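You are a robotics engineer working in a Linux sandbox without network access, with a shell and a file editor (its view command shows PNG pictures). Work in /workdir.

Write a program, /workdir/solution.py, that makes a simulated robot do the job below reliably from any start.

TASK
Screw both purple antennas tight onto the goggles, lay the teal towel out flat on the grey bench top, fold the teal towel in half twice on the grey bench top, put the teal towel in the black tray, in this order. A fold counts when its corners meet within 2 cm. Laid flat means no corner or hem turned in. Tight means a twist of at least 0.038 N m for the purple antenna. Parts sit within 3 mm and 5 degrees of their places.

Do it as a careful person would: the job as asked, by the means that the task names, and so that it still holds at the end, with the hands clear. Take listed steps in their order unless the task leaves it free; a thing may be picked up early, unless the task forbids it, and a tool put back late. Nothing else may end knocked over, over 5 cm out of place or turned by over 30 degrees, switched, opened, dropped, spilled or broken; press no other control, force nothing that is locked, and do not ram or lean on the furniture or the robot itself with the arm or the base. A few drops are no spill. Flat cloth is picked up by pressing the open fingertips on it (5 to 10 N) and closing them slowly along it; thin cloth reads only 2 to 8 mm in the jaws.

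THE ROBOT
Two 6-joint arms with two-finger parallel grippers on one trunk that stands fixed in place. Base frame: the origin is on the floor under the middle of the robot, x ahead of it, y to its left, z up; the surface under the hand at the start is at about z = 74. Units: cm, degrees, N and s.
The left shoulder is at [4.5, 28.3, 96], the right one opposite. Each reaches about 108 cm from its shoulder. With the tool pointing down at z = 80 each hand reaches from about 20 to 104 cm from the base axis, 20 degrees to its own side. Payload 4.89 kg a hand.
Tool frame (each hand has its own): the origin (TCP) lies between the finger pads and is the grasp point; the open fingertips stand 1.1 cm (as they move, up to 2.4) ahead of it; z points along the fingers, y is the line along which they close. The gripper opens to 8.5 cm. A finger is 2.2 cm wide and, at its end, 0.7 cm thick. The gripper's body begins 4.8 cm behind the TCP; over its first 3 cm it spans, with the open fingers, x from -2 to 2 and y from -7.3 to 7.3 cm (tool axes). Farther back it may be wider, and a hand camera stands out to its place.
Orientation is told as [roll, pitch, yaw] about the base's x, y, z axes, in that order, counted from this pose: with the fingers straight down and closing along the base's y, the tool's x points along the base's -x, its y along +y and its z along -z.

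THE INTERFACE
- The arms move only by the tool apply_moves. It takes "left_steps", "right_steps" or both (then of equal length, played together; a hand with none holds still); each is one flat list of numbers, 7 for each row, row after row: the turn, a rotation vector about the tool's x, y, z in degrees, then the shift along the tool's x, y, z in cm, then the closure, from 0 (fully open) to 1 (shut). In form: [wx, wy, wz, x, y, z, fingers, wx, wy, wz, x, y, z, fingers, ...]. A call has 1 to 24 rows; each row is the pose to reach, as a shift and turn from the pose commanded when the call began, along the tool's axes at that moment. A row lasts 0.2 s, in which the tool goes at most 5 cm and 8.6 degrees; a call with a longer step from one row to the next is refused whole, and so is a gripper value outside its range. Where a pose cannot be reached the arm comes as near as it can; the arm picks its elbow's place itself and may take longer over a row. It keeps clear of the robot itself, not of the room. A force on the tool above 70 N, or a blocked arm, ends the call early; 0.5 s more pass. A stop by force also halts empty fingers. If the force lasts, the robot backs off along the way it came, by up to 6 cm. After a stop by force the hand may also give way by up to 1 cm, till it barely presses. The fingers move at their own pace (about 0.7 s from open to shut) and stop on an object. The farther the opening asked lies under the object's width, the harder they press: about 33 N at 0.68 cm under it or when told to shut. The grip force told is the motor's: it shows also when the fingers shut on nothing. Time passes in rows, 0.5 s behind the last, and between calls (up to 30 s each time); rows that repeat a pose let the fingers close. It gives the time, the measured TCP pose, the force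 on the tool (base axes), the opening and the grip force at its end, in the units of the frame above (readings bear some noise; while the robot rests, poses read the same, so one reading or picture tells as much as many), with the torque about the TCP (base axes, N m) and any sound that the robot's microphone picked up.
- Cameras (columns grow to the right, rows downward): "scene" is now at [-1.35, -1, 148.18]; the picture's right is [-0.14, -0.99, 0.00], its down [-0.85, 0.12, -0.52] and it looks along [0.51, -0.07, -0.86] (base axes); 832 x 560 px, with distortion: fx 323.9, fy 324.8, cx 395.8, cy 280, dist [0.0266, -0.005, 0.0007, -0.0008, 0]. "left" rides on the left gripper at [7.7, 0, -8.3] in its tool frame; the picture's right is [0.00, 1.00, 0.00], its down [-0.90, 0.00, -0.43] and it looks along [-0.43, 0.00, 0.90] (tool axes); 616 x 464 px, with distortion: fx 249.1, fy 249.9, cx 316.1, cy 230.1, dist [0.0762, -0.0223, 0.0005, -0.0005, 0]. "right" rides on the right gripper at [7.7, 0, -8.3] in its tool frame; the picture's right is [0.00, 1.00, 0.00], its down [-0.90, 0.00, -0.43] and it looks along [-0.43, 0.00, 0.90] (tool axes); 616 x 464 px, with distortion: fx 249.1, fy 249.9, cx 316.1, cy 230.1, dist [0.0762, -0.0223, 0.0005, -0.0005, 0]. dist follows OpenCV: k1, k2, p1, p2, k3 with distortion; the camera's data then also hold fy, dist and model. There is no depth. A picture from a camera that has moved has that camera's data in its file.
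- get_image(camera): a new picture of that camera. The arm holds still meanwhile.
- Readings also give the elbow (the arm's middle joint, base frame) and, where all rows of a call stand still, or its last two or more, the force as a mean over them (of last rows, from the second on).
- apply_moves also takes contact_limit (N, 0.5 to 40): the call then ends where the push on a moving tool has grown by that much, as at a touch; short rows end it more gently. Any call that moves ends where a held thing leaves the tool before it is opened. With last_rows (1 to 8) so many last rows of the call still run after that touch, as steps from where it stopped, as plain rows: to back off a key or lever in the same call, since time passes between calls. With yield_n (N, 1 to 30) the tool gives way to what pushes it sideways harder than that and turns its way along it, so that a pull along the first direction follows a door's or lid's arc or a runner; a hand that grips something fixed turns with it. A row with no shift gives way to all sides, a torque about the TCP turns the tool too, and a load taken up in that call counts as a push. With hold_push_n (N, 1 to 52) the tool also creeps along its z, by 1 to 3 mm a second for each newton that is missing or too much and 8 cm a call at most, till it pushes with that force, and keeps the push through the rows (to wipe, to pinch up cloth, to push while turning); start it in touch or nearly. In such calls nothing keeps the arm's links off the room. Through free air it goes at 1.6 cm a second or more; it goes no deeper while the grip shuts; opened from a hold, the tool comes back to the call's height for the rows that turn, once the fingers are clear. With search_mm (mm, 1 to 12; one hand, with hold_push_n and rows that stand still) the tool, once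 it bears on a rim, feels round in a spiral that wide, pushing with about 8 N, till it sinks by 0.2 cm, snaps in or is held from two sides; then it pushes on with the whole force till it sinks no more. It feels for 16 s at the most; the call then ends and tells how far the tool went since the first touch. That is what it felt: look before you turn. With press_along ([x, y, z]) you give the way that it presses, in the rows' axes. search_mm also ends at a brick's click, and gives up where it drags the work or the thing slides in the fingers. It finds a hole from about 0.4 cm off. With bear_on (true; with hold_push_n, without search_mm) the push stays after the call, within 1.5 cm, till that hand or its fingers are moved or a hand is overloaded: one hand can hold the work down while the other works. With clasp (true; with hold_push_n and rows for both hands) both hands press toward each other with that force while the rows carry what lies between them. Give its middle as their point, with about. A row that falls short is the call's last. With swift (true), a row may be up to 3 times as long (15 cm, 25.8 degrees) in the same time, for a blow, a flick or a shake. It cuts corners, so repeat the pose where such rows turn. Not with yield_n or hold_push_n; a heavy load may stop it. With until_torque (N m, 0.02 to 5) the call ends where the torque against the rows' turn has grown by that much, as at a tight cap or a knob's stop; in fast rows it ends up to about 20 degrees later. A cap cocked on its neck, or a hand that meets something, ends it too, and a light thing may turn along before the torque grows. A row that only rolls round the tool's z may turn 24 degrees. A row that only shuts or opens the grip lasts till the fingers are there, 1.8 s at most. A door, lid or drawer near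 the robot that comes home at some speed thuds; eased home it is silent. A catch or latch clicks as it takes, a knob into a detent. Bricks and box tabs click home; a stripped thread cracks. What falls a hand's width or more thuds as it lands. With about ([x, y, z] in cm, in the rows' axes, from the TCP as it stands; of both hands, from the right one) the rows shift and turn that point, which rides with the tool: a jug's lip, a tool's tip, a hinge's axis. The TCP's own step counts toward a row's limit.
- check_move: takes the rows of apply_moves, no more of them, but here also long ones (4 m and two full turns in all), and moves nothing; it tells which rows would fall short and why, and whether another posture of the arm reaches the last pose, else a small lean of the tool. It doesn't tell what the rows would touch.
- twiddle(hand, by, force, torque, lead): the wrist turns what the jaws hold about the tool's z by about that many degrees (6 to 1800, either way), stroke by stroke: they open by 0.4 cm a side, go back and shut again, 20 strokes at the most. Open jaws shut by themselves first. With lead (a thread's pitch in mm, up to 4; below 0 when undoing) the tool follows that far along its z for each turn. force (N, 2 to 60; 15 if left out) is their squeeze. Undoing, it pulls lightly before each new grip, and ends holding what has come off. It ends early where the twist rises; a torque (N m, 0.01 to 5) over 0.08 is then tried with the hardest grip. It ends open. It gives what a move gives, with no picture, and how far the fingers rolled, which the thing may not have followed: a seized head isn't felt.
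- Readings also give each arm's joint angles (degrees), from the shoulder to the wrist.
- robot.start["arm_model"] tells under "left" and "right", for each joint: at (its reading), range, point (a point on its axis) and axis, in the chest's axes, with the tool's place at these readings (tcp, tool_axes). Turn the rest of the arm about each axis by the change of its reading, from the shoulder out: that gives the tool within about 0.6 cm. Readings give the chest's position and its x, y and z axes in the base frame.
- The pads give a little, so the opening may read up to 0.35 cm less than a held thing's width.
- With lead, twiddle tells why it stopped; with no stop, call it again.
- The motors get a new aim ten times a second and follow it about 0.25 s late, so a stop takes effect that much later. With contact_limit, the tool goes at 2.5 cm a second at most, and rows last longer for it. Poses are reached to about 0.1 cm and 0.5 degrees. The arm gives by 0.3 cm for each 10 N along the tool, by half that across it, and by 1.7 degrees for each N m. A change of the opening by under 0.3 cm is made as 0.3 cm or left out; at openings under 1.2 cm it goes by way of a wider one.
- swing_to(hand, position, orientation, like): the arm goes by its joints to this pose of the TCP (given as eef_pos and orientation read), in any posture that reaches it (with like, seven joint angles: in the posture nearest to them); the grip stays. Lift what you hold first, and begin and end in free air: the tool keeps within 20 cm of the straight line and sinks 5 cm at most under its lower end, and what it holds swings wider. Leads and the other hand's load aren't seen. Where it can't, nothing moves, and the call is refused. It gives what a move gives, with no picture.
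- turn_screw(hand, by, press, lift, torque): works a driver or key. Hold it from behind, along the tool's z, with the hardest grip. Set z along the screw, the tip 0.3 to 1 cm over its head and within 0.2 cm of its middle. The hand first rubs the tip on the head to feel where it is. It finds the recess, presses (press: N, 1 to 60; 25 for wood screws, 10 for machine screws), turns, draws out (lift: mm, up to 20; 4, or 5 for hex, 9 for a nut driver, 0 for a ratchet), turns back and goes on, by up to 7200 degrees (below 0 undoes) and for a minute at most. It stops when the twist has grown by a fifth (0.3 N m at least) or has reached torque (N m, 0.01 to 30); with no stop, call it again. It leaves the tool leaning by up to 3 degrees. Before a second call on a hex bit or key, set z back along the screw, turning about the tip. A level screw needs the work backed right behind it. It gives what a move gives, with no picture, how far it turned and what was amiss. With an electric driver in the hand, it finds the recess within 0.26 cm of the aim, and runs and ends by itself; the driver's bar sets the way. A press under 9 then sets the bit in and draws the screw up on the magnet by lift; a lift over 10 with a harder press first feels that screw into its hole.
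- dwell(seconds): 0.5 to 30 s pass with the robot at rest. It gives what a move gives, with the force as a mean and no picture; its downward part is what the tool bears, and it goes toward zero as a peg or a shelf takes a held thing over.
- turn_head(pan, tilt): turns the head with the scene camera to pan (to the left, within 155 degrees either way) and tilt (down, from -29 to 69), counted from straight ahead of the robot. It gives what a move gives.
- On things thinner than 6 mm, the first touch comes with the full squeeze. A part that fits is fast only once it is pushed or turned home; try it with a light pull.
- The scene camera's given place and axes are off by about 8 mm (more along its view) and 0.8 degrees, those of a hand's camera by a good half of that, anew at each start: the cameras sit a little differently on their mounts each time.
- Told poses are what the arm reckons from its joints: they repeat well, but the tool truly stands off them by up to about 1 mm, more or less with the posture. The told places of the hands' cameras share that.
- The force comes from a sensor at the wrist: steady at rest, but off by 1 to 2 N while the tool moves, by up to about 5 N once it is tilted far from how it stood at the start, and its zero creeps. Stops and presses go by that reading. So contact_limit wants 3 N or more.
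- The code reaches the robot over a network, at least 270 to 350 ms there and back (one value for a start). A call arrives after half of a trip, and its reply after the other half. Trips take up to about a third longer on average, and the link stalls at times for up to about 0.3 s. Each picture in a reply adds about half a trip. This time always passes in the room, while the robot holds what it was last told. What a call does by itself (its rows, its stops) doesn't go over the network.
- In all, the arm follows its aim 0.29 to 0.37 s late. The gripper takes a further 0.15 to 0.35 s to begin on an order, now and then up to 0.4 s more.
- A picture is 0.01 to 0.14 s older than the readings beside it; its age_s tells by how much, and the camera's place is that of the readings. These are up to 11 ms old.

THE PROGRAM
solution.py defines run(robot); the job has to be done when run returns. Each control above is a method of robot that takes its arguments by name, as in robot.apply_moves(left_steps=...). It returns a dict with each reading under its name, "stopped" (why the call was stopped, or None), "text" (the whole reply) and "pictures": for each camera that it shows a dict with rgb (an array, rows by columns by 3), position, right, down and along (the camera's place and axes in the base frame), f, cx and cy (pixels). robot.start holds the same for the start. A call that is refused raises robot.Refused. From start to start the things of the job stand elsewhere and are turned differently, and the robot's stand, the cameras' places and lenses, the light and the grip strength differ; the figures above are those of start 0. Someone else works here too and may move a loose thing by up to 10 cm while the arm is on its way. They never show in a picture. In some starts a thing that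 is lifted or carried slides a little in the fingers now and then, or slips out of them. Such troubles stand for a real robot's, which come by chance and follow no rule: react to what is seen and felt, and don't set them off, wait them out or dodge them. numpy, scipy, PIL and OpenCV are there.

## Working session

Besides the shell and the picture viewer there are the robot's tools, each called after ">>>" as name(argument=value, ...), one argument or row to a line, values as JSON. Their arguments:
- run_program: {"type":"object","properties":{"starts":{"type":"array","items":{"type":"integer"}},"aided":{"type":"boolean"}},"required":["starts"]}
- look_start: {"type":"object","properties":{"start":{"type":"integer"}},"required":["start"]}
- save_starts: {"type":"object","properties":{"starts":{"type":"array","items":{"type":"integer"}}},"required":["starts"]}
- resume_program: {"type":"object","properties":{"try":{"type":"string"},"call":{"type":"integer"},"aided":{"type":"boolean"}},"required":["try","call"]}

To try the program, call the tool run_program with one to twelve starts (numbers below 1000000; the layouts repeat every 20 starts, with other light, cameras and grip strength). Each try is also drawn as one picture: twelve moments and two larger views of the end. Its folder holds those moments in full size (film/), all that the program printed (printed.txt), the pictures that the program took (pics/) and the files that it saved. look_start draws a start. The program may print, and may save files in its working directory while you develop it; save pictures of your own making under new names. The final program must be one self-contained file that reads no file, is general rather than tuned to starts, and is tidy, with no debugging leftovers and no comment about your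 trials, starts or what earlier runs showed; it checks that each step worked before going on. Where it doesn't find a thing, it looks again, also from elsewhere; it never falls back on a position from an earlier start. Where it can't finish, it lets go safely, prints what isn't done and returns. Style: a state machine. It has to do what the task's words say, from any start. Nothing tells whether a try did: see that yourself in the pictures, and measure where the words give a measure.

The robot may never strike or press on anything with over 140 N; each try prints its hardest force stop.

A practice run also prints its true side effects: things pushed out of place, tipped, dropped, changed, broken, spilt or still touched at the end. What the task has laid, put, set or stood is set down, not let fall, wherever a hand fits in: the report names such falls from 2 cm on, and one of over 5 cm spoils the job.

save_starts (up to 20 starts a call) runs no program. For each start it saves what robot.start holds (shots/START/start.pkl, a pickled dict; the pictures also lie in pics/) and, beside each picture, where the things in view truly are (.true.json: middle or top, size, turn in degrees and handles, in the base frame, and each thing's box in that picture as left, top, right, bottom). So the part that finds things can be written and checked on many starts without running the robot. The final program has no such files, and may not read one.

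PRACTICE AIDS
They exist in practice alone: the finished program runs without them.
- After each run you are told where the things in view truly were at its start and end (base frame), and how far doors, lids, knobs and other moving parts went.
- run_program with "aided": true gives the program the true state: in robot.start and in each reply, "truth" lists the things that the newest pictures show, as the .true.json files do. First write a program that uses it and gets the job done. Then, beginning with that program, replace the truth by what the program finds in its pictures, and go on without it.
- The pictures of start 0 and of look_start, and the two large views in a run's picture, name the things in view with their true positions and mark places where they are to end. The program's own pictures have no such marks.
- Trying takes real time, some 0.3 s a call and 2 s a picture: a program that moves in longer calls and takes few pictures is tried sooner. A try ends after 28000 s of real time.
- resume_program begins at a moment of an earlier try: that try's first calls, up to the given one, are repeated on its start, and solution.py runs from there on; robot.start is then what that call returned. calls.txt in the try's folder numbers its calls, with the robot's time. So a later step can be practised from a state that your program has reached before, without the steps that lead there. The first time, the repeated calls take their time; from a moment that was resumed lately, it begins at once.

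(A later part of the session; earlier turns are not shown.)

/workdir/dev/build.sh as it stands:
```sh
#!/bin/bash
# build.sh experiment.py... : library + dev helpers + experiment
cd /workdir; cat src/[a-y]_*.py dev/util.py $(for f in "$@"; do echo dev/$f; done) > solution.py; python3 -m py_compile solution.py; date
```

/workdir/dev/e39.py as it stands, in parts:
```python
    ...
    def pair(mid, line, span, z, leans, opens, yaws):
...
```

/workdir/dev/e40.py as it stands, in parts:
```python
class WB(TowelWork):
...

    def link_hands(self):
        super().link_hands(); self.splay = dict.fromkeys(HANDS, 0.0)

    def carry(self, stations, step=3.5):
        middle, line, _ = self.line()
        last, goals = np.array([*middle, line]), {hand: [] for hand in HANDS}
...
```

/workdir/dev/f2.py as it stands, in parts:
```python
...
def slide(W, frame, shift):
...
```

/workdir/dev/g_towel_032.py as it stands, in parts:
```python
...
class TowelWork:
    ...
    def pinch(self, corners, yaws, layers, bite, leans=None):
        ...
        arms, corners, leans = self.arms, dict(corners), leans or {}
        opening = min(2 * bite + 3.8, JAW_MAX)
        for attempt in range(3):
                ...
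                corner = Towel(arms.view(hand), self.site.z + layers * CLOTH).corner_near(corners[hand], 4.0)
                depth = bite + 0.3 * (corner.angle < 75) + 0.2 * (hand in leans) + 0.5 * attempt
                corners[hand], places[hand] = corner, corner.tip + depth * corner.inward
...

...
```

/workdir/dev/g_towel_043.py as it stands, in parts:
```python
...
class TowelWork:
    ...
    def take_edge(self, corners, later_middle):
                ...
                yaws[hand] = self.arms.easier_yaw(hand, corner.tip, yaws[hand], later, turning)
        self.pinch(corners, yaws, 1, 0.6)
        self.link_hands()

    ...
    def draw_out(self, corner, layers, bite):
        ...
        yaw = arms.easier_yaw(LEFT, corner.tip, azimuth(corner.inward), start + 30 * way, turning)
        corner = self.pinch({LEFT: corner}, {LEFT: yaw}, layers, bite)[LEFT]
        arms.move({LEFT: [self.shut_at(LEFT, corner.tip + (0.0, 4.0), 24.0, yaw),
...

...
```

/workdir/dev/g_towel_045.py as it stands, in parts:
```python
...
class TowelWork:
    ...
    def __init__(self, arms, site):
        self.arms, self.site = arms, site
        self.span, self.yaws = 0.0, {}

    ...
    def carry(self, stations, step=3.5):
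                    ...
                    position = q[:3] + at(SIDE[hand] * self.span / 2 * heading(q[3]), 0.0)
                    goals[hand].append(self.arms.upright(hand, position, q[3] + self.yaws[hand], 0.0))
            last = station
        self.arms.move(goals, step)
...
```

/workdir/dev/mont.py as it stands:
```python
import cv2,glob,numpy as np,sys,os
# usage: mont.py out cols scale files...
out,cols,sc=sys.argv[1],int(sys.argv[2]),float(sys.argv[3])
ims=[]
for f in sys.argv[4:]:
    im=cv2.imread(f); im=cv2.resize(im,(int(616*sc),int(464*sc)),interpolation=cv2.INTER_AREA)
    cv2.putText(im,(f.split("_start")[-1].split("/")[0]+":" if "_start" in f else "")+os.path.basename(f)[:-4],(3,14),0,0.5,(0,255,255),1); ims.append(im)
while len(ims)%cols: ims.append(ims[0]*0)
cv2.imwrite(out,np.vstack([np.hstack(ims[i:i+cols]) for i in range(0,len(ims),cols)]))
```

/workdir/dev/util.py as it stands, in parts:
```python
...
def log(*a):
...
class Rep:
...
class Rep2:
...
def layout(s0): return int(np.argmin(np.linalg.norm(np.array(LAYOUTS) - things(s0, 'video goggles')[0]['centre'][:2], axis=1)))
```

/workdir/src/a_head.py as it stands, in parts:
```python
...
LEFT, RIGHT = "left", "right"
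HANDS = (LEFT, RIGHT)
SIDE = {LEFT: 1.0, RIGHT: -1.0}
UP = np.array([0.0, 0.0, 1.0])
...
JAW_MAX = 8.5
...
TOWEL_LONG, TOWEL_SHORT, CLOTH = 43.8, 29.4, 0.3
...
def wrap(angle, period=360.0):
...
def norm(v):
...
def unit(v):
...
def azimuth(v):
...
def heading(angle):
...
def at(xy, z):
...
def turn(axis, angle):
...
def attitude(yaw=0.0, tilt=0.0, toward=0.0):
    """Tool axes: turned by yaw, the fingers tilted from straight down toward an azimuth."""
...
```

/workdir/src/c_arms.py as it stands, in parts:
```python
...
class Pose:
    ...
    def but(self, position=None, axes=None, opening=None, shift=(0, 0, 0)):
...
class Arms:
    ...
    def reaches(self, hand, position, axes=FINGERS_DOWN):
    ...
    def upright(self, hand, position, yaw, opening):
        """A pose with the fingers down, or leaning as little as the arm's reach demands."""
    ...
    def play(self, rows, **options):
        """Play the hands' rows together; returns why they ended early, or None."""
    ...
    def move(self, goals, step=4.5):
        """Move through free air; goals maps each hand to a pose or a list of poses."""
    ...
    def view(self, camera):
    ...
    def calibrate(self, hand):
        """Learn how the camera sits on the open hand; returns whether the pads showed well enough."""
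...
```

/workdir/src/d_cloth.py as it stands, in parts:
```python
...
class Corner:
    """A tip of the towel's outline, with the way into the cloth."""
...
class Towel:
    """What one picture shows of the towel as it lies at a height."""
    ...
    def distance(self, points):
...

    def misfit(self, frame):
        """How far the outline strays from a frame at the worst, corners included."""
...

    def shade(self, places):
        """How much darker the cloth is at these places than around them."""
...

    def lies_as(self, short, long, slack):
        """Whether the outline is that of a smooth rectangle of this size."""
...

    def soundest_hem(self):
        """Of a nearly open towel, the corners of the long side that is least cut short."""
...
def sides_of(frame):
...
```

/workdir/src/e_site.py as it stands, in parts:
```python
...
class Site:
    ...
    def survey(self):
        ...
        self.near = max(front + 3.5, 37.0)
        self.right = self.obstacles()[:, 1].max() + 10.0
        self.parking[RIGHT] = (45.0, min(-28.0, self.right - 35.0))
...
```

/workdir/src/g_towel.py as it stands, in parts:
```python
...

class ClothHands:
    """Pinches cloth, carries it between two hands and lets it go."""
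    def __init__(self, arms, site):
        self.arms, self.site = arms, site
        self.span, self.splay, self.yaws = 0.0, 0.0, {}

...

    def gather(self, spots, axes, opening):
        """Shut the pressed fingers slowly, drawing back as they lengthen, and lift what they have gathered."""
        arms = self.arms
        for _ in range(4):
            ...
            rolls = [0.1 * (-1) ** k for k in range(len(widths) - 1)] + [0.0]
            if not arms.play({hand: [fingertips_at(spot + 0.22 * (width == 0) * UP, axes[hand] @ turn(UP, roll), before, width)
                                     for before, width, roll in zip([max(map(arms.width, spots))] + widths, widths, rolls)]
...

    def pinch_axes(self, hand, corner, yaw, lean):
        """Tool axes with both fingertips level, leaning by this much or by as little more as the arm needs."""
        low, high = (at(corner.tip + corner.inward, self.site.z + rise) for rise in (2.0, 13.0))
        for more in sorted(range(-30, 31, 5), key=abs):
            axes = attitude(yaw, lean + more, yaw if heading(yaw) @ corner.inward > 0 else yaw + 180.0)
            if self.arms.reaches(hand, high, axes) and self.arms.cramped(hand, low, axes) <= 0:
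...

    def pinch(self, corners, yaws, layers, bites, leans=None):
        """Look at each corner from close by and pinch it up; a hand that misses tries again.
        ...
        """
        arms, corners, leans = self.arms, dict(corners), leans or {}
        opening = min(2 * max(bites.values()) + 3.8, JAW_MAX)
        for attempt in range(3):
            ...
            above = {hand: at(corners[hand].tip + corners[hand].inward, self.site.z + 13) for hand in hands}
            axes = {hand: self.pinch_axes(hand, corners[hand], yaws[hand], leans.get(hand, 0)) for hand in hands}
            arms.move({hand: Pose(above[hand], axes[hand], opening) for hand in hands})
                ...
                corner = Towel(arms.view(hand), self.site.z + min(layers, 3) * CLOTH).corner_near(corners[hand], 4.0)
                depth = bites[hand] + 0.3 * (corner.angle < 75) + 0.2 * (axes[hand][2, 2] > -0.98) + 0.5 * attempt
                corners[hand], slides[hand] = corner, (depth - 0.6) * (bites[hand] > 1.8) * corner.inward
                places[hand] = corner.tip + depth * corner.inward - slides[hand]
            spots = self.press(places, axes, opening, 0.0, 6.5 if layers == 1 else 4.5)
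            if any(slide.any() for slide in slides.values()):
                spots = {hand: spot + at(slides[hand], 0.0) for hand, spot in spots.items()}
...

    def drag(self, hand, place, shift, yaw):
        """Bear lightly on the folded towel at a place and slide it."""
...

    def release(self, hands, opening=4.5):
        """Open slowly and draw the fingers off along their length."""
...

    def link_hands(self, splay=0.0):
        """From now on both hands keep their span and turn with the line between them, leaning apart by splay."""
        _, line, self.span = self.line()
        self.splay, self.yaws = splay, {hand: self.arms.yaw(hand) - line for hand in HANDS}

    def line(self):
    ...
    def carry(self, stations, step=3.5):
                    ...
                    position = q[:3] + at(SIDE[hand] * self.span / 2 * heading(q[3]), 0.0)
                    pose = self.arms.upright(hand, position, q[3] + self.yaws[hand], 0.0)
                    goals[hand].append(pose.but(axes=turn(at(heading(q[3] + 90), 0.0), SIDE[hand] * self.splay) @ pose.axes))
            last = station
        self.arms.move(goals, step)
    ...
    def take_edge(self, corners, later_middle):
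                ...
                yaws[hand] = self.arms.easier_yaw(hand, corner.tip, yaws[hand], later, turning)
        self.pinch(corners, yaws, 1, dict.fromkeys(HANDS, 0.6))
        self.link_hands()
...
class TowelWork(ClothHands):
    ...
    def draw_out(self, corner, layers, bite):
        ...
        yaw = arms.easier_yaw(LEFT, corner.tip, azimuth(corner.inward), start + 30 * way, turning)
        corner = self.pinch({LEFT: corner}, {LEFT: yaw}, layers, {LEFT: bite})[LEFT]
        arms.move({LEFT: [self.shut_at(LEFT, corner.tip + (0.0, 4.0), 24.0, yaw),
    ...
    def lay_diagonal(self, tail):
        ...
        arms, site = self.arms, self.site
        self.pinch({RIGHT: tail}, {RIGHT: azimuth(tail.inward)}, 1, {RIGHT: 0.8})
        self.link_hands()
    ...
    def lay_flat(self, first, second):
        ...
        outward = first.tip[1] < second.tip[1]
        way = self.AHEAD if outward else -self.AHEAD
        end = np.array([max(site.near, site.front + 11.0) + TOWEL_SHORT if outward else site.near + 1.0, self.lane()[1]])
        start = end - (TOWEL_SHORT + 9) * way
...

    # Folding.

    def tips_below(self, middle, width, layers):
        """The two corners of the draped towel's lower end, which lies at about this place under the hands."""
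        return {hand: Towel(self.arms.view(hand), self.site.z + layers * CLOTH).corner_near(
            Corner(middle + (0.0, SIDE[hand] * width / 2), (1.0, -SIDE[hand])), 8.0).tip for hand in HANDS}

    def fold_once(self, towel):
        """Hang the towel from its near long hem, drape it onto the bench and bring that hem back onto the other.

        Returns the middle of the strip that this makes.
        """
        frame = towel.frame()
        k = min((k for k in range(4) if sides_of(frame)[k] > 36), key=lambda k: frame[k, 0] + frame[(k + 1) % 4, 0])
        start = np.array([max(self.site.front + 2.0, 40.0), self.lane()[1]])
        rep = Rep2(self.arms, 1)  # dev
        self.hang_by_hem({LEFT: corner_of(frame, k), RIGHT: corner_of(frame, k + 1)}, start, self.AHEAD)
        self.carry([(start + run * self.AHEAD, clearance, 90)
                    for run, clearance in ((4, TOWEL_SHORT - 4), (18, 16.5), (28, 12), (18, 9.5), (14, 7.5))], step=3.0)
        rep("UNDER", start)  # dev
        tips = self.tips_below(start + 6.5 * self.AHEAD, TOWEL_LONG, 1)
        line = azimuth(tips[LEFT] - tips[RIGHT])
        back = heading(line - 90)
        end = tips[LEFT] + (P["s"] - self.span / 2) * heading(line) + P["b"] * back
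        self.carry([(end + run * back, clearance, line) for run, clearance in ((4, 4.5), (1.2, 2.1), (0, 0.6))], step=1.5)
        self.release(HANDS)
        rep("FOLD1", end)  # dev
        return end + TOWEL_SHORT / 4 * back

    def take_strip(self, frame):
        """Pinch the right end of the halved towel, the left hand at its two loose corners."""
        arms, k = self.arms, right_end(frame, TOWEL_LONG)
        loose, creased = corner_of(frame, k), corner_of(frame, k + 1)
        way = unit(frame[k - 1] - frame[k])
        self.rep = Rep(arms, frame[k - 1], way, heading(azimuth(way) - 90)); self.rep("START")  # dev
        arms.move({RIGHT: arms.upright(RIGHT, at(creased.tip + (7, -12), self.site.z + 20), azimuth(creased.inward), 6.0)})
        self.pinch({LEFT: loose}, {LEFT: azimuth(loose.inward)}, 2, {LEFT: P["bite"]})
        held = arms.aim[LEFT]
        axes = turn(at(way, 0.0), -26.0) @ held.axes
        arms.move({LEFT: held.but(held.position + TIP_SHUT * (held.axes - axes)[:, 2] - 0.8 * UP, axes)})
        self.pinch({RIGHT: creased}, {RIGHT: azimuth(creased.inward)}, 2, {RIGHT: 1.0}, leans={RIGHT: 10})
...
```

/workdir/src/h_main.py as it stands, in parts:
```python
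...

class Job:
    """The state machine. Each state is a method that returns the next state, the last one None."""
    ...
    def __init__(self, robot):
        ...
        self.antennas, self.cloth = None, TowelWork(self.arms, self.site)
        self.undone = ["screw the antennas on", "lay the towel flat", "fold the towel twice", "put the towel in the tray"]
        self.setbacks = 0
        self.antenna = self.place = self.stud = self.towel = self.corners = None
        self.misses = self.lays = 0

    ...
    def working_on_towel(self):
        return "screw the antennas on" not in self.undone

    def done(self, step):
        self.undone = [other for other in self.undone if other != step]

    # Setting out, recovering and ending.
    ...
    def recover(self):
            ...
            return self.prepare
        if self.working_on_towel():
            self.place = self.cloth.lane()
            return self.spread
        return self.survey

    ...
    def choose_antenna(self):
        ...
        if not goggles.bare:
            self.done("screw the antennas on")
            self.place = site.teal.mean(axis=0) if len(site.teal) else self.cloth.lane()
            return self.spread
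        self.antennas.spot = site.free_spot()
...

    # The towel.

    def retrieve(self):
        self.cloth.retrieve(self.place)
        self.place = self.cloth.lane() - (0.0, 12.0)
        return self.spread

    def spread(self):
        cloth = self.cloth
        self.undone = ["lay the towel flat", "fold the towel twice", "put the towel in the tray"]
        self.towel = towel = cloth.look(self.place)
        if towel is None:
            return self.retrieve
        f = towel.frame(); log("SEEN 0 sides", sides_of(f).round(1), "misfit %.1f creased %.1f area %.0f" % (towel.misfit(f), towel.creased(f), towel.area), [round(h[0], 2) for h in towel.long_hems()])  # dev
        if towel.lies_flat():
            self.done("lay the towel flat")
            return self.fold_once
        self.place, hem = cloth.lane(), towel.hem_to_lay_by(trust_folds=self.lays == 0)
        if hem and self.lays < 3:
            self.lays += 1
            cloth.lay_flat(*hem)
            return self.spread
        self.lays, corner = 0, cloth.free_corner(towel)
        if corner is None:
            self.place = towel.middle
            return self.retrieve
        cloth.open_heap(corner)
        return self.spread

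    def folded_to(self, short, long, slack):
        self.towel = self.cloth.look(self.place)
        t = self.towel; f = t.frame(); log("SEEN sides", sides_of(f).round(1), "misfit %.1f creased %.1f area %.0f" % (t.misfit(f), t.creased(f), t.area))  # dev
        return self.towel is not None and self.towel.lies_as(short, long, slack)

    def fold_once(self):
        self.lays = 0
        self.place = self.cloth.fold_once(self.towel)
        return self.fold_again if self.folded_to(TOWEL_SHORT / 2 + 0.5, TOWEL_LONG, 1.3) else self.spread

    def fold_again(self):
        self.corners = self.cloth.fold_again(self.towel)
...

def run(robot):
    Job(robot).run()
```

```bash
cd /workdir && cat dev/lookpics.py; grep "^LOOK\|^SEEN\|^PQ\|^TAUT" runs/057_start13/log.txt runs/057_start6/log.txt | cut -d: -f2 | cut -c1-150; ls runs/057_start13/pics runs/057_start6/pics | tr '\n' ' '
```

```text
import sys,glob,json,os
# lookpics.py run starts idx : the idx-th picture taken from the look height by the left camera
for s in sys.argv[2].split(','):
    fs=[f for f in sorted(glob.glob(f'/workdir/runs/{sys.argv[1]}_start{s}/pics/*_left.png'),key=lambda f:int(os.path.basename(f).split('_')[0])) if not os.path.basename(f).startswith('000')][1:]
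    def z(f):
        d=json.load(open(f[:-4]+'.json')); d=d['camera'] if isinstance(d.get('camera'),dict) else d; return d['position'][2]
    fs=[f for f in fs if z(f)>115]
    for i in sys.argv[3].split(','):
        i=int(i); print(fs[i] if -len(fs)<=i<len(fs) else '/workdir/v/black.png')
LOOK [57.1  9.1] ([[54.5, 11.2, 74.3], [48.4, -1.1, 74.6], [63.2, -0.5, 75.5], [49.0, 21.0, 74.3]], 0.25, 81.1)
SEEN 0 sides [18.1 18.1 14.1 25.9] misfit 4.2 creased 59.2 area 307 []
PQ left 0 2 ang 86 w 0.52 along -0.8 lat 0.0 z -2.2 t 35.8
PQ right 0 1 ang 92 w 0.69 along -1.6 lat 0.1 z -2.2 t 63.8
TAUT 47.9 -> 51.3 [0.5 0.8 0.8 1.2] [0.48, 0.64]
LOOK [47.1 24.5] ([[59.7, 14.3, 74.3], [35.4, -1.5, 74.4], [52.9, 27.2, 75.2], [37.0, 49.7, 75.9]], 0.52, 76.8)
SEEN 0 sides [24.5 38.4 17.7 51.5] misfit 13.6 creased 44.3 area 660 [1.0]
PQ right 0 1 ang 98 w 0.41 along -0.4 lat -0.0 z -2.1 t 105.2
PQ left 0 1 ang 49 w 0.24 along -0.3 lat 0.1 z -0.5 t 105.2
TAUT 41.4 -> 42.3 [-0.2  0.2  0.4  1.2] [0.24, 0.41]
LOOK [57.  21.2] ([[71.3, 0.0, 74.3], [42.2, -0.7, 74.3], [44.1, 42.8, 75.0], [72.1, 41.5, 75.7]], 0.96, 75.7)
SEEN 0 sides [29.6 40.6 29.3 43.2] misfit 1.7 creased 0.0 area 1232 [1.0, 0.38]
PQ left 0 1 ang 90 w 0.43 along -0.8 lat 0.1 z -0.8 t 145.4
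PQ right 0 1 ang 90 w 0.24 along 1.0 lat 0.0 z -2.2 t 145.4
TAUT 41.6 -> 42.0 [0.3 0.8 1.7] [0.43, 0.24]
LOOK [52.8 22.2] ([[67.0, 1.3, 74.3], [38.0, 1.0, 74.3], [37.9, 43.0, 76.2], [63.1, 43.3, 74.3]], 0.94, 76.2)
SEEN 0 sides [41.7 29.4 41.6 28.6] misfit 1.9 creased 0.8 area 1201 [1.0, 0.62]
PQ left 0 1 ang 90 w 0.43 along -1.2 lat 0.1 z 0.2 t 188.0
PQ right 0 1 ang 90 w 0.41 along -0.2 lat 0.1 z -2.2 t 188.0
TAUT 40.1 -> 40.5 [0.2 0.9 1.4] [0.43, 0.36]
LOOK [52.3 22. ] ([[66.0, 0.1, 74.3], [37.1, 0.9, 74.3], [37.1, 41.8, 76.6], [64.8, 43.4, 75.3]], 0.93, 76.6)
SEEN 0 sides [39.7 29.2 43.2 28.3] misfit 2.6 creased 4.9 area 1187 [0.62, 0.47]
PQ left 0 2 ang 87 w 0.52 along -1.5 lat -0.0 z -1.3 t 222.5
PQ right 0 1 ang 106 w 0.41 along -2.2 lat 0.0 z -1.9 t 252.0
TAUT 49.8 -> 50.8 [0.6 1. ] [0.48, 0.41]
LOOK [48.8  3.3] ([[46.2, 4.3, 74.3], [39.3, -5.7, 74.6], [57.4, -4.8, 77.1], [40.4, 15.1, 74.3]], 0.24, 80.9)
SEEN 0 sides [24.4 19.  21.5 12. ] misfit 4.9 creased 44.4 area 318 []
PQ left 0 2 ang 82 w 0.75 along 1.1 lat 0.2 z 0.8 t 29.2
PQ left 0 1 ang 132 w 0.63 along -2.6 lat -0.0 z -1.6 t 63.8
PQ right 0 1 ang 95 w 0.48 along -0.4 lat -0.1 z -2.1 t 93.7
TAUT 49.1 -> 51.3 [0. 1. 1.] [0.6, 0.45]
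LOOK [46.7 29.8] ([[36.9, 56.4, 74.8], [57.7, 37.4, 74.7], [37.2, 3.1, 74.5], [59.2, 20.9, 75.1]], 0.6, 75.9)
SEEN 0 sides [27.9 36.5 19.5 54.6] misfit 12.8 creased 50.1 area 748 [1.0]
PQ right 0 1 ang 110 w 0.57 along -1.0 lat 0.0 z -1.0 t 128.5
PQ left 0 1 ang 47 w 0.45 along -0.7 lat -0.0 z -1.5 t 128.5
TAUT 40.4 -> 40.8 [0.1 0.8 2.2] [0.45, 0.27]
LOOK [52.8 24.4] ([[67.8, 44.7, 76.0], [39.9, 46.2, 74.3], [38.5, 2.4, 74.5], [67.1, 2.7, 74.8]], 0.94, 76.3)
SEEN 0 sides [29.1 40.1 28.6 43.6] misfit 2.7 creased 2.0 area 1202 [0.82, 0.53]
PQ left 0 1 ang 90 w 0.36 along -0.1 lat 0.0 z -2.2 t 166.5
PQ right 0 1 ang 90 w 0.00 along -0.3 lat 0.7 z -6.0 t 166.5
PQ right 1 1 ang 90 w 0.45 along -2.0 lat 0.0 z -0.4 t 182.1
TAUT 40.9 -> 40.8 [1.4 2.6] [0.36, 0.45]
LOOK [51.9 23.5] ([[67.0, 45.4, 74.5], [37.5, 44.8, 74.3], [36.6, 2.9, 76.0], [64.6, 1.8, 74.8]], 0.95, 76.0)
SEEN 0 sides [27.9 43.4 30.  40.7] misfit 2.2 creased 12.8 area 1214 [1.0, 0.8]
PQ right 0 1 ang 90 w 0.27 along -0.2 lat -0.0 z -2.1 t 218.8
PQ left 0 1 ang 90 w 0.00 along 0.1 lat 0.3 z -6.0 t 218.8
PQ left 1 1 ang 90 w 0.00 along 0.2 lat 0.2 z -5.2 t 236.6
PQ left 2 1 ang 90 w 0.75 along 0.2 lat -0.1 z 0.3 t 252.2
TAUT 40.5 -> 40.4 [0.6 2.2] [0.75, 0.24]
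runs/057_start13/pics: 000_left.json 000_left.png 000_right.json 000_right.png 000_scene.json 000_scene.png 003_left.json 003_left.png 005_right.json 005_right.png 009_right.json 009_right.png 012_right.json 012_right.png 014_left.json 014_left.png 017_left.json 017_left.png 031_right.json 031_right.png 034_right.json 034_right.png 056_left.json 056_left.png 059_right.json 059_right.png 060_left.json 060_left.png 082_left.json 082_left.png 084_left.json 084_left.png 085_right.json 085_right.png 104_left.json 104_left.png 106_left.json 106_left.png 108_right.json 108_right.png 128_left.json 128_left.png 130_left.json 130_left.png 143_right.json 143_right.png 145_right.json 145_right.png  runs/057_start6/pics: 000_left.json 000_left.png 000_right.json 000_right.png 000_scene.json 000_scene.png 003_left.json 003_left.png 005_right.json 005_right.png 009_right.json 009_right.png 012_left.json 012_left.png 014_left.json 014_left.png 028_right.json 028_right.png 035_left.json 035_left.png 049_right.json 049_right.png 052_right.json 052_right.png 072_left.json 072_left.png 075_right.json 075_right.png 076_left.json 076_left.png 093_left.json 093_left.png 096_left.json 096_left.png 097_right.json 097_right.png 109_right.json 109_right.png 125_left.json 125_left.png 128_right.json 128_right.png 129_left.json 129_left.png 141_left.json 141_left.png 154_left.json 154_left.png 
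```

```bash
cd /workdir && python3 dev/mont.py /tmp/m.png 3 0.9 runs/057_start13/pics/{082,104,128}_left.png runs/057_start6/pics/{093,125}_left.png runs/057_start9/pics/$(ls runs/057_start9/pics | grep left.png | sed -n 7p)
```

```text
(no output)
```

View /tmp/m.png

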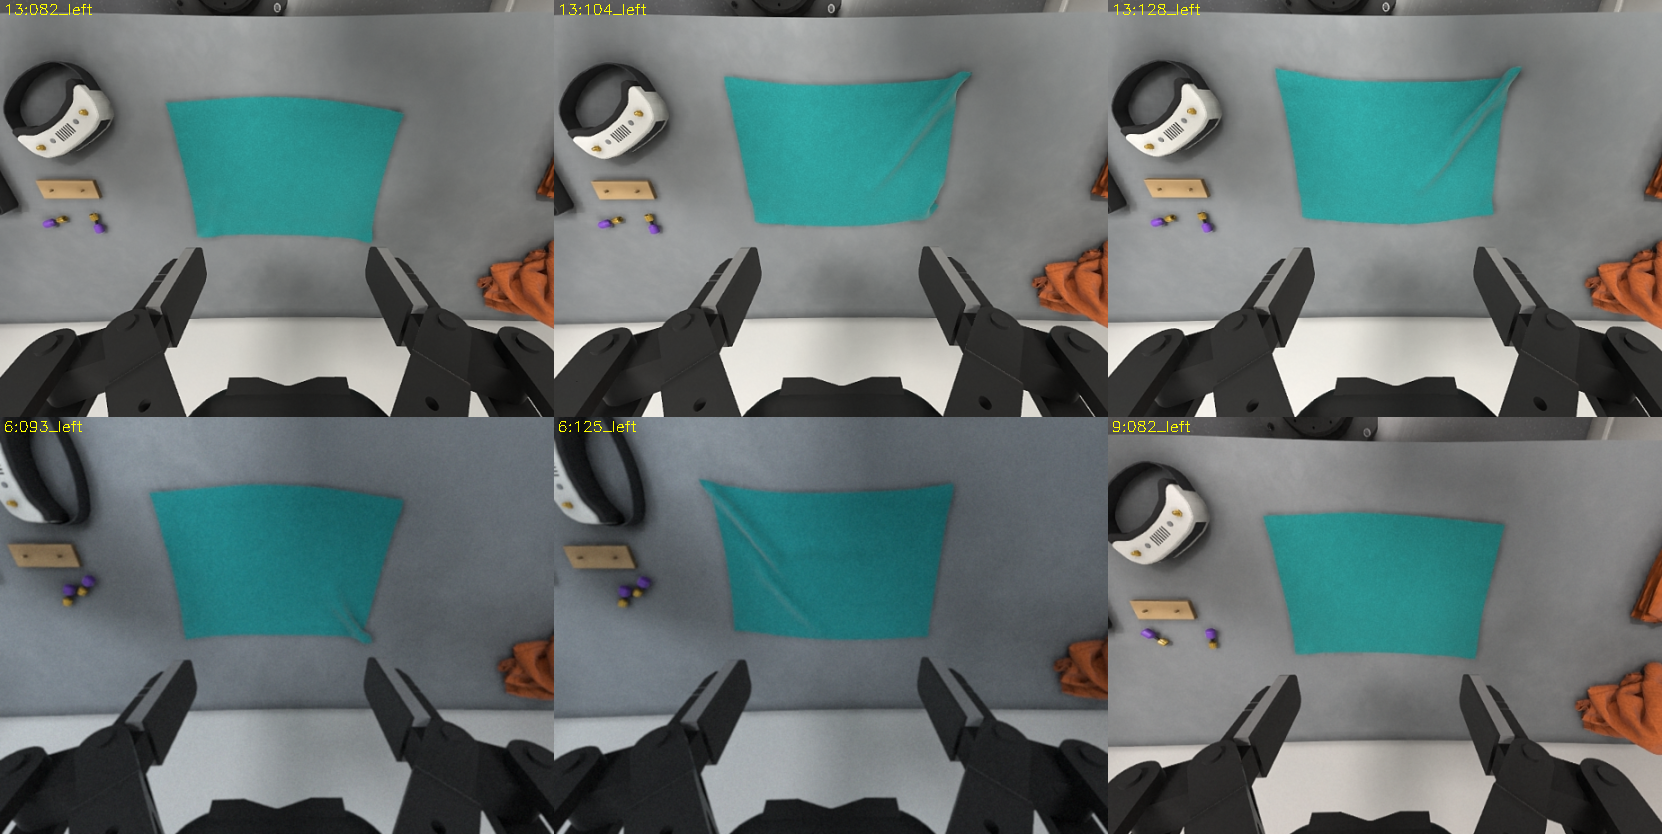

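```bash
cd /workdir && cp src/g_towel.py dev/g_towel_057.py && cp src/h_main.py dev/h_main_057.py && python3 - <<'E'
import re
s=open('src/g_towel.py').read()
# gather with drift
s=s.replace('''    def gather(self, spots, axes, opening):
        """Shut the pressed fingers slowly, drawing back as they lengthen, and lift what they have gathered."""
''','''    def gather(self, spots, axes, opening, toward=np.zeros(2), ease=0.22):
        """Shut the pressed fingers slowly, drawing back as they lengthen, and lift what they have gathered.

        The finger that stands toward a given side keeps its place.
        """
''')
s=s.replace('''{hand: [fingertips_at(spot + 0.22 * (width == 0) * UP, axes[hand] @ turn(UP, roll), before, width)''',
'''{hand: [fingertips_at(spot + at((opening - max(before, 1.0)) / 2 * toward, ease * (width == 0)),
                                                   axes[hand] @ turn(UP, roll), before, width)''')
# drop drag, splay, leans
a=s.index('    def drag(self'); b=s.index('    def release(self')
s=s[:a]+s[b:]
s=s.replace('''        self.span, self.splay, self.yaws = 0.0, 0.0, {}''','''        self.span, self.yaws = 0.0, {}''')
s=s.replace('''    def link_hands(self, splay=0.0):
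        """From now on both hands keep their span and turn with the line between them, leaning apart by splay."""
        _, line, self.span = self.line()
        self.splay, self.yaws = splay, {hand: self.arms.yaw(hand) - line for hand in HANDS}
''','''    def link_hands(self):
        """From now on both hands keep their span and turn with the line between them."""
        _, line, self.span = self.line()
        self.yaws = {hand: self.arms.yaw(hand) - line for hand in HANDS}
''')
s=s.replace('''                    pose = self.arms.upright(hand, position, q[3] + self.yaws[hand], 0.0)
                    goals[hand].append(pose.but(axes=turn(at(heading(q[3] + 90), 0.0), SIDE[hand] * self.splay) @ pose.axes))
''','''                    goals[hand].append(self.arms.upright(hand, position, q[3] + self.yaws[hand], 0.0))
''')
s=s.replace('''    def pinch_axes(self, hand, corner, yaw, lean):
        """Tool axes with both fingertips level, leaning by this much or by as little more as the arm needs."""''','''    def pinch_axes(self, hand, corner, yaw):
        """Tool axes with both fingertips level, leaning as little as the arm needs."""''')
s=s.replace('''        for more in sorted(range(-30, 31, 5), key=abs):
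            axes = attitude(yaw, lean + more, yaw''','''        for lean in sorted(range(-30, 31, 5), key=abs):
            axes = attitude(yaw, lean, yaw''')
s=s.replace('def pinch(self, corners, yaws, layers, bites, leans=None):','def pinch(self, corners, yaws, layers, bite):')
s=s.replace('arms, corners, leans = self.arms, dict(corners), leans or {}','arms, corners = self.arms, dict(corners)')
s=s.replace('opening = min(2 * max(bites.values()) + 3.8, JAW_MAX)','opening = min(2 * bite + 3.8, JAW_MAX)')
s=s.replace('self.pinch_axes(hand, corners[hand], yaws[hand], leans.get(hand, 0))','self.pinch_axes(hand, corners[hand], yaws[hand])')
s=s.replace('depth = bites[hand] + 0.3','depth = bite + 0.3').replace('(bites[hand] > 1.8)','(bite > 1.8)')
s=s.replace('''            if any(slide.any() for slide in slides.values()):''','''            if bite > 1.8:''')
s=s.replace('self.pinch(corners, yaws, 1, dict.fromkeys(HANDS, 0.6))','self.pinch(corners, yaws, 1, 0.6)')
s=s.replace('layers, {LEFT: bite})[LEFT]','layers, bite)[LEFT]').replace('1, {RIGHT: 0.8})','1, 0.8)')
s=s.replace('''if outward else site.near + 1.0, self.lane()[1]])''','''if outward
                        else max(site.near + 1.0, min(site.front + 19.5, 42.0)), self.lane()[1]])''')
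a=s.index('    # Folding.')
s=s[:a]+'''    # Folding.

    def tip_below(self, hand, expected, layers, within):
        return Towel(self.arms.view(hand), self.site.z + layers * CLOTH).corner_near(expected, within).tip

    def fold_once(self, towel):
        """Hang the towel from its near long hem, drape it onto the bench and bring that hem back onto the other.

        Returns the middle of the strip that this makes.
        """
        frame = towel.frame()
        k = min((k for k in range(4) if sides_of(frame)[k] > 36), key=lambda k: frame[k, 0] + frame[(k + 1) % 4, 0])
        start = np.array([max(self.site.front + 0.5, 37.5), self.lane()[1]])
        rep = Rep2(self.arms, 1)  # dev
        self.hang_by_hem({LEFT: corner_of(frame, k), RIGHT: corner_of(frame, k + 1)}, start, self.AHEAD)
        self.carry([(start + run * self.AHEAD, clearance, 90)
                    for run, clearance in ((4, TOWEL_SHORT - 4), (18, 16.5), (28, 12), (18, 9.5), (14, 7.5))], step=3.0)
        rep("UNDER", start)  # dev
        tips = {hand: self.tip_below(hand, Corner(start + (6.5, SIDE[hand] * TOWEL_LONG / 2), (1.0, -SIDE[hand])), 1, 8.0)
                for hand in HANDS}
        line = azimuth(tips[LEFT] - tips[RIGHT])
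        back = heading(line - 90)
        end = (tips[LEFT] + tips[RIGHT]) / 2 + P["s"] * heading(line) - 0.4 * back
        self.carry([(end + run * back, clearance, line) for run, clearance in ((4, 4.5), (1.2, 2.1), (0, 0.6))], step=1.5)
        self.release(HANDS)
        rep("FOLD1", end)  # dev
        return end + TOWEL_SHORT / 4 * back

    def take_end(self, grip, corner):
        """Gather both layers of the strip's end into the jaws; corner is its loose corner."""
        arms, opening = self.arms, grip.FLAP + 1.0
        above = grip.poses(corner.tip, 1.0, 11.0, 6.0, opening)
        arms.move({hand: [pose.but(shift=at(-SIDE[hand] * 8.0 * grip.across, 7.0)), pose] for hand, pose in above.items()})
        tip = self.tip_below(LEFT, corner, 2, 3.0)
        self.rep.o = tip; self.rep("PICK"); log("   frame-tip", (corner.tip - tip).round(1))  # dev
        axes = {hand: pose.axes for hand, pose in above.items()}
        spots = self.press(grip.places(tip, grip.FLAP - opening / 2), axes, opening, 0.28, 6.0)
        self.gather(spots, axes, opening, grip.way, 0.15)
        self.rep("GRIP"); log("   w", [arms.width(h) for h in HANDS])  # dev
        self.confirm(HANDS)

    def lead_end(self, grip, tip, stations, step):
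        """Lead the held end through stations: how far beyond a tip, how high, how much the fingers lean."""
        poses = [grip.poses(tip, *station) for station in stations]
        self.arms.move({hand: [pair[hand] for pair in poses] for hand in HANDS}, step)
        self.confirm(HANDS)

    def fold_again(self, towel):
        """Lift the strip's right end, draw the strip within the right hand's reach and lay that end on the other.

        Returns the place of the four corners.
        """
        arms, site, frame = self.arms, self.site, towel.frame()
        k = right_end(frame, TOWEL_LONG)
        grip = EndGrip(frame[k - 1] - frame[k], frame[(k + 1) % 4] - frame[k], site.z)
        rep = self.rep = Rep(arms, frame[k - 1], grip.way, grip.across); rep("START")  # dev
        self.take_end(grip, corner_of(frame, k))
        for drawn in range(8, 40):
            tip = frame[k - 1] - drawn * grip.way
            pose = grip.poses(tip, 0.0, 10.0)[RIGHT]
            if arms.reaches(RIGHT, pose.position, pose.axes) or tip[1] - TOWEL_LONG / 2 < site.right - 6.0:
                break
        self.lead_end(grip, tip, ((max(drawn - 42.0, -27.0), 8.0, 10.0), (-34.2, 16.0, 15.0), (-23.0, 16.5), (-13.0, 14.0), (-9.0, 10.0)), 3.0)
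        aim = tip  # dev
        tip = self.tip_below(LEFT, Corner(tip, grip.across - grip.way), 2, 8.0)
        log("   drawn", drawn, (tip - aim).round(1), tip.round(1)); rep.o = tip; rep("UNDER")  # dev
        low, short, goal = P["low"], grip.FLAP + P["short"], tip + P["across"] * grip.across
        self.lead_end(grip, goal, ((-short - 3.0, low + 3.5), (-short - 0.5, low + 1.0), (-short, low)), 1.5)
        rep("LAID")  # dev
        opened = [grip.poses(goal, width / 2 - short - 0.2, low + 0.3 + 0.1 * width, 0.0, width, min(width + 1.0, P["open"]))
                  for width in (0.6, *np.linspace(0.6, P["open"], 8))]
        arms.play({hand: [pair[hand] for pair in opened] for hand in HANDS})
        rep("OPEN")  # dev
        apart = {LEFT: at(-8.0 * grip.across, 14.0), RIGHT: at(-14.0 * grip.way, 14.0)}
        arms.move({hand: [arms.aim[hand].but(shift=shift) for shift in (6.0 * UP, apart[hand])] for hand in HANDS}, step=3.0)
        rep("FOLD2"); arms.move(self.park(RIGHT)); arms.move({LEFT: arms.upright(LEFT, at(tip + (4, -2), site.z + 12), 0, 8.5)}); arms.view(LEFT)  # dev
        return tip

    # Stowing.

    def stow(self, towel):
        """Pinch all four corners, carry the towel by them and draw it into the tray."""
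        arms, site, frame = self.arms, self.site, towel.frame()
        k = int(np.argmax(frame @ (-1.0, 1.0)))
        corner, bite = towel.corner_near(corner_of(frame, k), 6.0), P["bite"]
        long_side = max(frame[(k + 1) % 4] - frame[k], frame[k - 1] - frame[k], key=norm)
        body = frame.mean(axis=0) - corner.tip - bite * corner.inward
        arms.move(self.park(LEFT))
        site.find_tray_again()
        turning = wrap(site.tray_heading - azimuth(long_side))
        end = site.tray - turn(UP, turning)[:2, :2] @ body + 1.5 * heading(site.tray_heading)
        trail, length = heading(azimuth(body) + turning), 2 * norm(body) + bite
        start, yaw = end + length * trail, azimuth(corner.inward)
        arms.move({RIGHT: arms.upright(RIGHT, at(corner.tip, site.z + 24.0), yaw, JAW_MAX)})
        grip = self.pinch({RIGHT: corner}, {RIGHT: yaw}, 4, bite)[RIGHT].tip + bite * corner.inward
        self.rep("SGRIP")  # dev

        def leaning(place, clearance, lean, turned=turning):
            poses = (fingertips_at(at(place, site.z + clearance), attitude(yaw + turned, -tilt, yaw + turned), 0.0)
                     for tilt in range(lean, 0, -5))
            return (next((pose for pose in poses if arms.reaches(RIGHT, pose.position, pose.axes)), None)
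                    or self.shut_at(RIGHT, place, clearance, yaw + turned))

        arms.move({RIGHT: [leaning(grip + shift, clearance, lean, 0.0) for shift, clearance, lean in (
            ((-1, 0), 6, 25), ((-3, -2), 14, 50), ((-3, -6), 24, 70), ((-1, -10), length + 13, 70))]}, step=3.0)
        self.rep("HANG")  # dev
        arms.move({RIGHT: [leaning(start - 2 * trail, length + 13, 70), leaning(start, length + 2, 70)]}, step=3.5)
        self.confirm([RIGHT])
        arms.move({RIGHT: [leaning(start - 6 * trail, length - 5, 70), leaning(end + 6 * trail, 8, 35),
                           leaning(end + 1.5 * trail, 3, 0), leaning(end, 0.9, 0)]}, step=2.5)
        self.rep.o = end - bite * heading(yaw + turning); self.rep.w, self.rep.a = heading(azimuth(self.rep.w) + turning), heading(azimuth(self.rep.a) + turning); self.rep("STOWED")  # dev
        self.release([RIGHT], 7.0)
        self.rep("END")  # dev
'''
s=s.replace('''class ClothHands:''','''class EndGrip:
    """Both hands side by side at an end of the halved towel, leaning apart, their jaws closing along the strip."""

    SPLAY = {LEFT: -20.0, RIGHT: 6.0}
    FLAP, INSET = 3.6, 2.0

    def __init__(self, long_side, short_side, z):
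        self.way, self.across, self.z = unit(long_side), heading(azimuth(long_side) - 90.0), z
        self.offsets = {LEFT: self.INSET * unit(short_side), RIGHT: short_side - self.INSET * unit(short_side)}

    def places(self, corner, run):
        return {hand: corner + offset + run * self.way for hand, offset in self.offsets.items()}

    def poses(self, corner, run, rise, lean=0.0, opening=0.0, order=None):
        """The fingertips so far to the left of a loose corner and so high, the fingers leaning to the left."""
        return {hand: fingertips_at(at(place, self.z + rise), turn(at(self.way, 0.0), self.SPLAY[hand]) @ attitude(
            azimuth(SIDE[hand] * self.across), lean, azimuth(self.way)), opening, order)
            for hand, place in self.places(corner, run).items()}


class ClothHands:''')
open('src/g_towel.py','w').write(s)

s=open('src/d_cloth.py').read()
a=s.index('    def misfit('); b=s.index('    def shade(')
s=s[:a]+'''    def stray(self, frame):
        """How far the outline strays from a frame at the worst."""
        border = frame.astype(np.float32)
        return max(abs(cv2.pointPolygonTest(border, tuple(map(float, p)), True)) for p in self.ring[::5])

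'''+s[b:]
a=s.index('    def lies_as('); b=s.index('    def soundest_hem(')
s=s[:a]+'''    def lies_as(self, short, long, slack, stray, cut):
        """Whether the outline is that of a rectangle of this size, none of whose corners is cut short."""
        frame = self.frame()
        return bool(np.all(np.abs(np.sort(sides_of(frame)) - (short, short, long, long)) < slack)
                    and self.stray(frame) < stray and self.distance(frame).max() < cut)

    def lies_flat(self):
        return (self.lies_as(TOWEL_SHORT, TOWEL_LONG - 1.0, 3.0, 2.8, 1.8) and self.area > 0.93 * TOWEL_SHORT * TOWEL_LONG
                and self.creased(self.frame()) < 4.0)

    def lies_halved(self):
        return self.lies_as(TOWEL_SHORT / 2 + 0.5, TOWEL_LONG, 2.0, 1.4, 1.7)

    def lies_quartered(self):
        return self.lies_as(TOWEL_SHORT / 2 + 0.8, TOWEL_LONG / 2, *P["slack"])

'''+s[b:]
open('src/d_cloth.py','w').write(s)

s=open('src/h_main.py').read()
a=s.index('    # The towel.'); b=s.index('def run(robot):\n    Job')
s=s[:a]+'''    # The towel.

    def inspect(self):
        """See how far the towel has come; whatever is not as it should be is spread anew."""
        self.towel = towel = self.cloth.look(self.place)
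        self.undone = list(STEPS[1:])
        if towel is None:
            return self.retrieve
        self.place = towel.middle
        seen(towel, self.folds)  # dev
        if self.folds == 2 and towel.lies_quartered():
            self.undone = list(STEPS[3:])
            return self.stow
        if self.folds >= 1 and towel.lies_halved():
            self.undone = list(STEPS[2:])
            return self.fold_again
        self.folds = 0
        if towel.lies_flat():
            self.undone = list(STEPS[2:])
            return self.fold_once
        return self.spread

    def retrieve(self):
        self.folds = 0
        self.cloth.retrieve(self.place)
        self.place = self.cloth.lane() - (0.0, 12.0)
        return self.inspect

    def spread(self):
        cloth = self.cloth
        hem = self.towel.hem_to_lay_by(trust_folds=self.lays == 0) if self.lays < 3 else None
        corner = None if hem else cloth.free_corner(self.towel)
        if not hem and not corner:
            return self.retrieve
        self.place, self.lays = cloth.lane(), self.lays + 1 if hem else 0
        if hem:
            cloth.lay_flat(*hem)
        else:
            cloth.open_heap(corner)
        return self.inspect

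    def fold_once(self):
        self.lays = 0
        self.place = self.cloth.fold_once(self.towel)
        self.folds = 1
        return self.inspect

    def fold_again(self):
        self.place = self.cloth.fold_again(self.towel) + (TOWEL_SHORT / 4, -TOWEL_LONG / 4)
        self.folds = 2
        return self.inspect

    def stow(self):
        self.cloth.stow(self.towel)
        return self.check_tray

    def check_tray(self):
        site = self.site
        towel = site.search("the towel", lambda view: Towel.seen(view, site.z + 1.5), site.tray - (2.0, 0.0))
        seen(towel, "tray"); log("TRAY", (towel.middle - site.tray).round(1), site.in_tray(towel.ring))  # dev
        if site.in_tray(towel.ring) and towel.lies_quartered():
            self.undone = []
            return None
        self.place = towel.middle
        return self.retrieve


'''+s[b:]
s=s.replace('''class Job:''','''STEPS = ("screw the antennas on", "lay the towel flat", "fold the towel twice", "put the towel in the tray")


class Job:''')
s=s.replace('''        self.undone = ["screw the antennas on", "lay the towel flat", "fold the towel twice", "put the towel in the tray"]
        self.setbacks = 0
        self.antenna = self.place = self.stud = self.towel = self.corners = None
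        self.misses = self.lays = 0''','''        self.undone = list(STEPS)
        self.antenna = self.place = self.stud = self.towel = None
        self.setbacks = self.misses = self.lays = self.folds = 0''')
s=s.replace('''        return "screw the antennas on" not in self.undone

    def done(self, step):
        self.undone = [other for other in self.undone if other != step]
''','''        return STEPS[0] not in self.undone
''')
s=s.replace('''        if self.working_on_towel():
            self.place = self.cloth.lane()
            return self.spread
        return self.survey''','''        return self.inspect if self.working_on_towel() else self.survey''')
s=s.replace('''            self.done("screw the antennas on")
            self.place = site.teal.mean(axis=0) if len(site.teal) else self.cloth.lane()
            return self.spread''','''            self.undone = list(STEPS[1:])
            self.place = site.teal.mean(axis=0) if len(site.teal) else self.cloth.lane()
            return self.inspect''')
open('src/h_main.py','w').write(s)
s=open('src/e_site.py').read()
s=s.replace("self.right = self.obstacles()[:, 1].max() + 10.0","self.right = max(self.obstacles()[:, 1].max() + 10.0, -8.0)")
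open('src/e_site.py','w').write(s)
E
cat >> dev/util.py <<'E'
def seen(t, tag):
    f = t.frame(); log("SEEN", tag, sides_of(f).round(1), "stray %.1f cut" % t.stray(f), t.distance(f).round(1), "creased %.1f area %.0f" % (t.creased(f), t.area), [round(h[0], 2) for h in t.long_hems()])
E
grep -n "misfit" src/*.py dev/util.py
cat > dev/e45.py <<'E'
def run(robot):
    global P
    order = [0, 1, 3, 6, 7, 9, 10, 13, 19, 17, 12, 2, 4, 5, 8, 11, 14, 15, 18, 16]; V = order.index(layout(robot.start))
    P = dict(s=0.0, low=(2.0, 1.7, 2.4)[V % 3], short=0.1, across=-0.4, open=(4.6, 3.8)[V % 2], bite=3.8, slack=(4.0, 3.0, 4.0))
    log(P)
    job = Job(robot); job.MOST_SETBACKS = 3
    A, site, W = job.arms, job.site, job.cloth
    def prepare():
        for h in HANDS: A.calibrate(h)
        A.move(job.cloth.park(LEFT)); site.survey(); job.antennas = 1; job.undone = list(STEPS[1:])
        job.place = site.teal.mean(axis=0) if len(site.teal) else job.cloth.lane(); log("SITE", site.near, site.right, site.front, job.place)
        return job.inspect
    job.prepare = prepare
    sp = job.spread
    def spread(): return sp() if A.reading["t"] < 200 else None
    job.spread = spread
    try: job.run()
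    except Exception as e:
        import traceback; log(traceback.format_exc()); print("EXC", e)
E
dev/build.sh e45.py && python3 - <<'E'
import numpy as np, solution as S
g=S.EndGrip(np.array([0.5,43.8]),np.array([15.0,0.2]),74.0)
way=g.way; across=g.across
yaws={S.LEFT:S.azimuth(across),S.RIGHT:S.azimuth(across)+180}
def ax(h,lean): return S.turn(S.at(way,0),-S.SIDE[h]*{S.LEFT:20,S.RIGHT:6}[h])@S.attitude(yaws[h],lean,S.azimuth(-way))
p=g.poses(np.array([44.,0]),0,0,6.0)
for h in S.HANDS: print(np.abs(p[h].axes-ax(h,-6)).max(), p[h].position, p[h].axes[:,2])
print(np.abs(S.attitude(20,-70,20)-S.attitude(20,70,200)).max())
E
```

```text
src/b_view.py:157:    misfit = np.abs(np.sum((seen(mount) - edges) * normal, axis=1))
src/b_view.py:158:    return mount, float(np.mean(misfit < 0.8))
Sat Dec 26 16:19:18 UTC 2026
0.0 [46.21425471 -0.22666822 76.61912988] [ 0.34131753  0.10063895 -0.93454489]
1.3877787807814457e-17 [ 5.61528891e+01 -6.78767090e-02  7.64887584e+01] [-0.1027559   0.10570829 -0.9890738 ]
1.6653345369377348e-16
```

```bash
cd /workdir && cat > dev/e46.py <<'E'
def run(robot):
    global P
    P = dict(s=0.0, low=2.0, short=-0.1, across=-0.4, open=4.6, bite=3.8, slack=(4.0, 3.0, 4.0))
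    job = Job(robot); job.MOST_SETBACKS = 0
    A, site, W = job.arms, job.site, job.cloth
    def prepare():
        for h in HANDS: A.calibrate(h)
        A.move(job.cloth.park(LEFT)); site.survey(); job.antennas = 1; job.undone = list(STEPS[1:])
        job.place = np.array([56.0, 22.0]); job.folds = 1
        return job.inspect
    job.prepare = prepare
    job.spread = job.retrieve = lambda: None
    try: job.run()
    except Exception as e:
        import traceback; log(traceback.format_exc()); print("EXC", e)
E
dev/build.sh e46.py
```

```text
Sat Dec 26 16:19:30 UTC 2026
```

>>> resume_program(
  try="057_start10",
  call=82,
  aided=true,
)

```text
start 10: the program ran to its end; ended at 289 s after 58 calls; force stops 0; side effects: none; picture: runs/062_start10/film.png
truly, at the start (base frame, cm): video goggles middle [47.6, -18.3, 76.6], turned -73.0 degrees; purple antenna middle [70.5, -28.8, 74.8], turned 92.0 degrees; purple antenna middle [62.9, -32.0, 74.8], turned -2.0 degrees; teal towel middle [59.3, 8.0, 76.6], its own corners [[56.9, 11.1, 74.3], [52.6, -2.2, 74.7], [64.9, 13.5, 74.4], [52.4, 19.3, 74.3]], 25% lying open; grey bench top top [69.9, 21.0, 74.0], turned -90.0 degrees; black tray top [53.9, -46.8, 74.4], turned -90.0 degrees; antenna holder middle [63.9, -24.0, 74.9], turned -90.0 degrees; black tray middle [53.9, -46.8, 75.7], turned -90.0 degrees
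truly, at the end (base frame, cm): video goggles middle [47.6, -18.3, 76.6], turned -73.0 degrees; purple antenna middle [70.5, -28.8, 74.8], turned 92.0 degrees; purple antenna middle [62.9, -32.0, 74.8], turned -2.0 degrees; teal towel middle [54.7, -46.4, 75.7], its own corners [[44.6, -51.5, 77.7], [43.2, -52.0, 76.5], [44.4, -52.1, 76.1], [42.7, -51.3, 74.8]], 25% lying open; grey bench top top [69.9, 21.0, 74.0], turned -90.0 degrees; black tray top [53.9, -46.8, 74.4], turned -90.0 degrees; black tray middle [53.9, -46.8, 75.7], turned -90.0 degrees; antenna holder middle [63.9, -24.0, 74.9], turned -90.0 degrees; folded orange t-shirt middle [54.4, 83.2, 77.1], turned -89.0 degrees
the job is done
```

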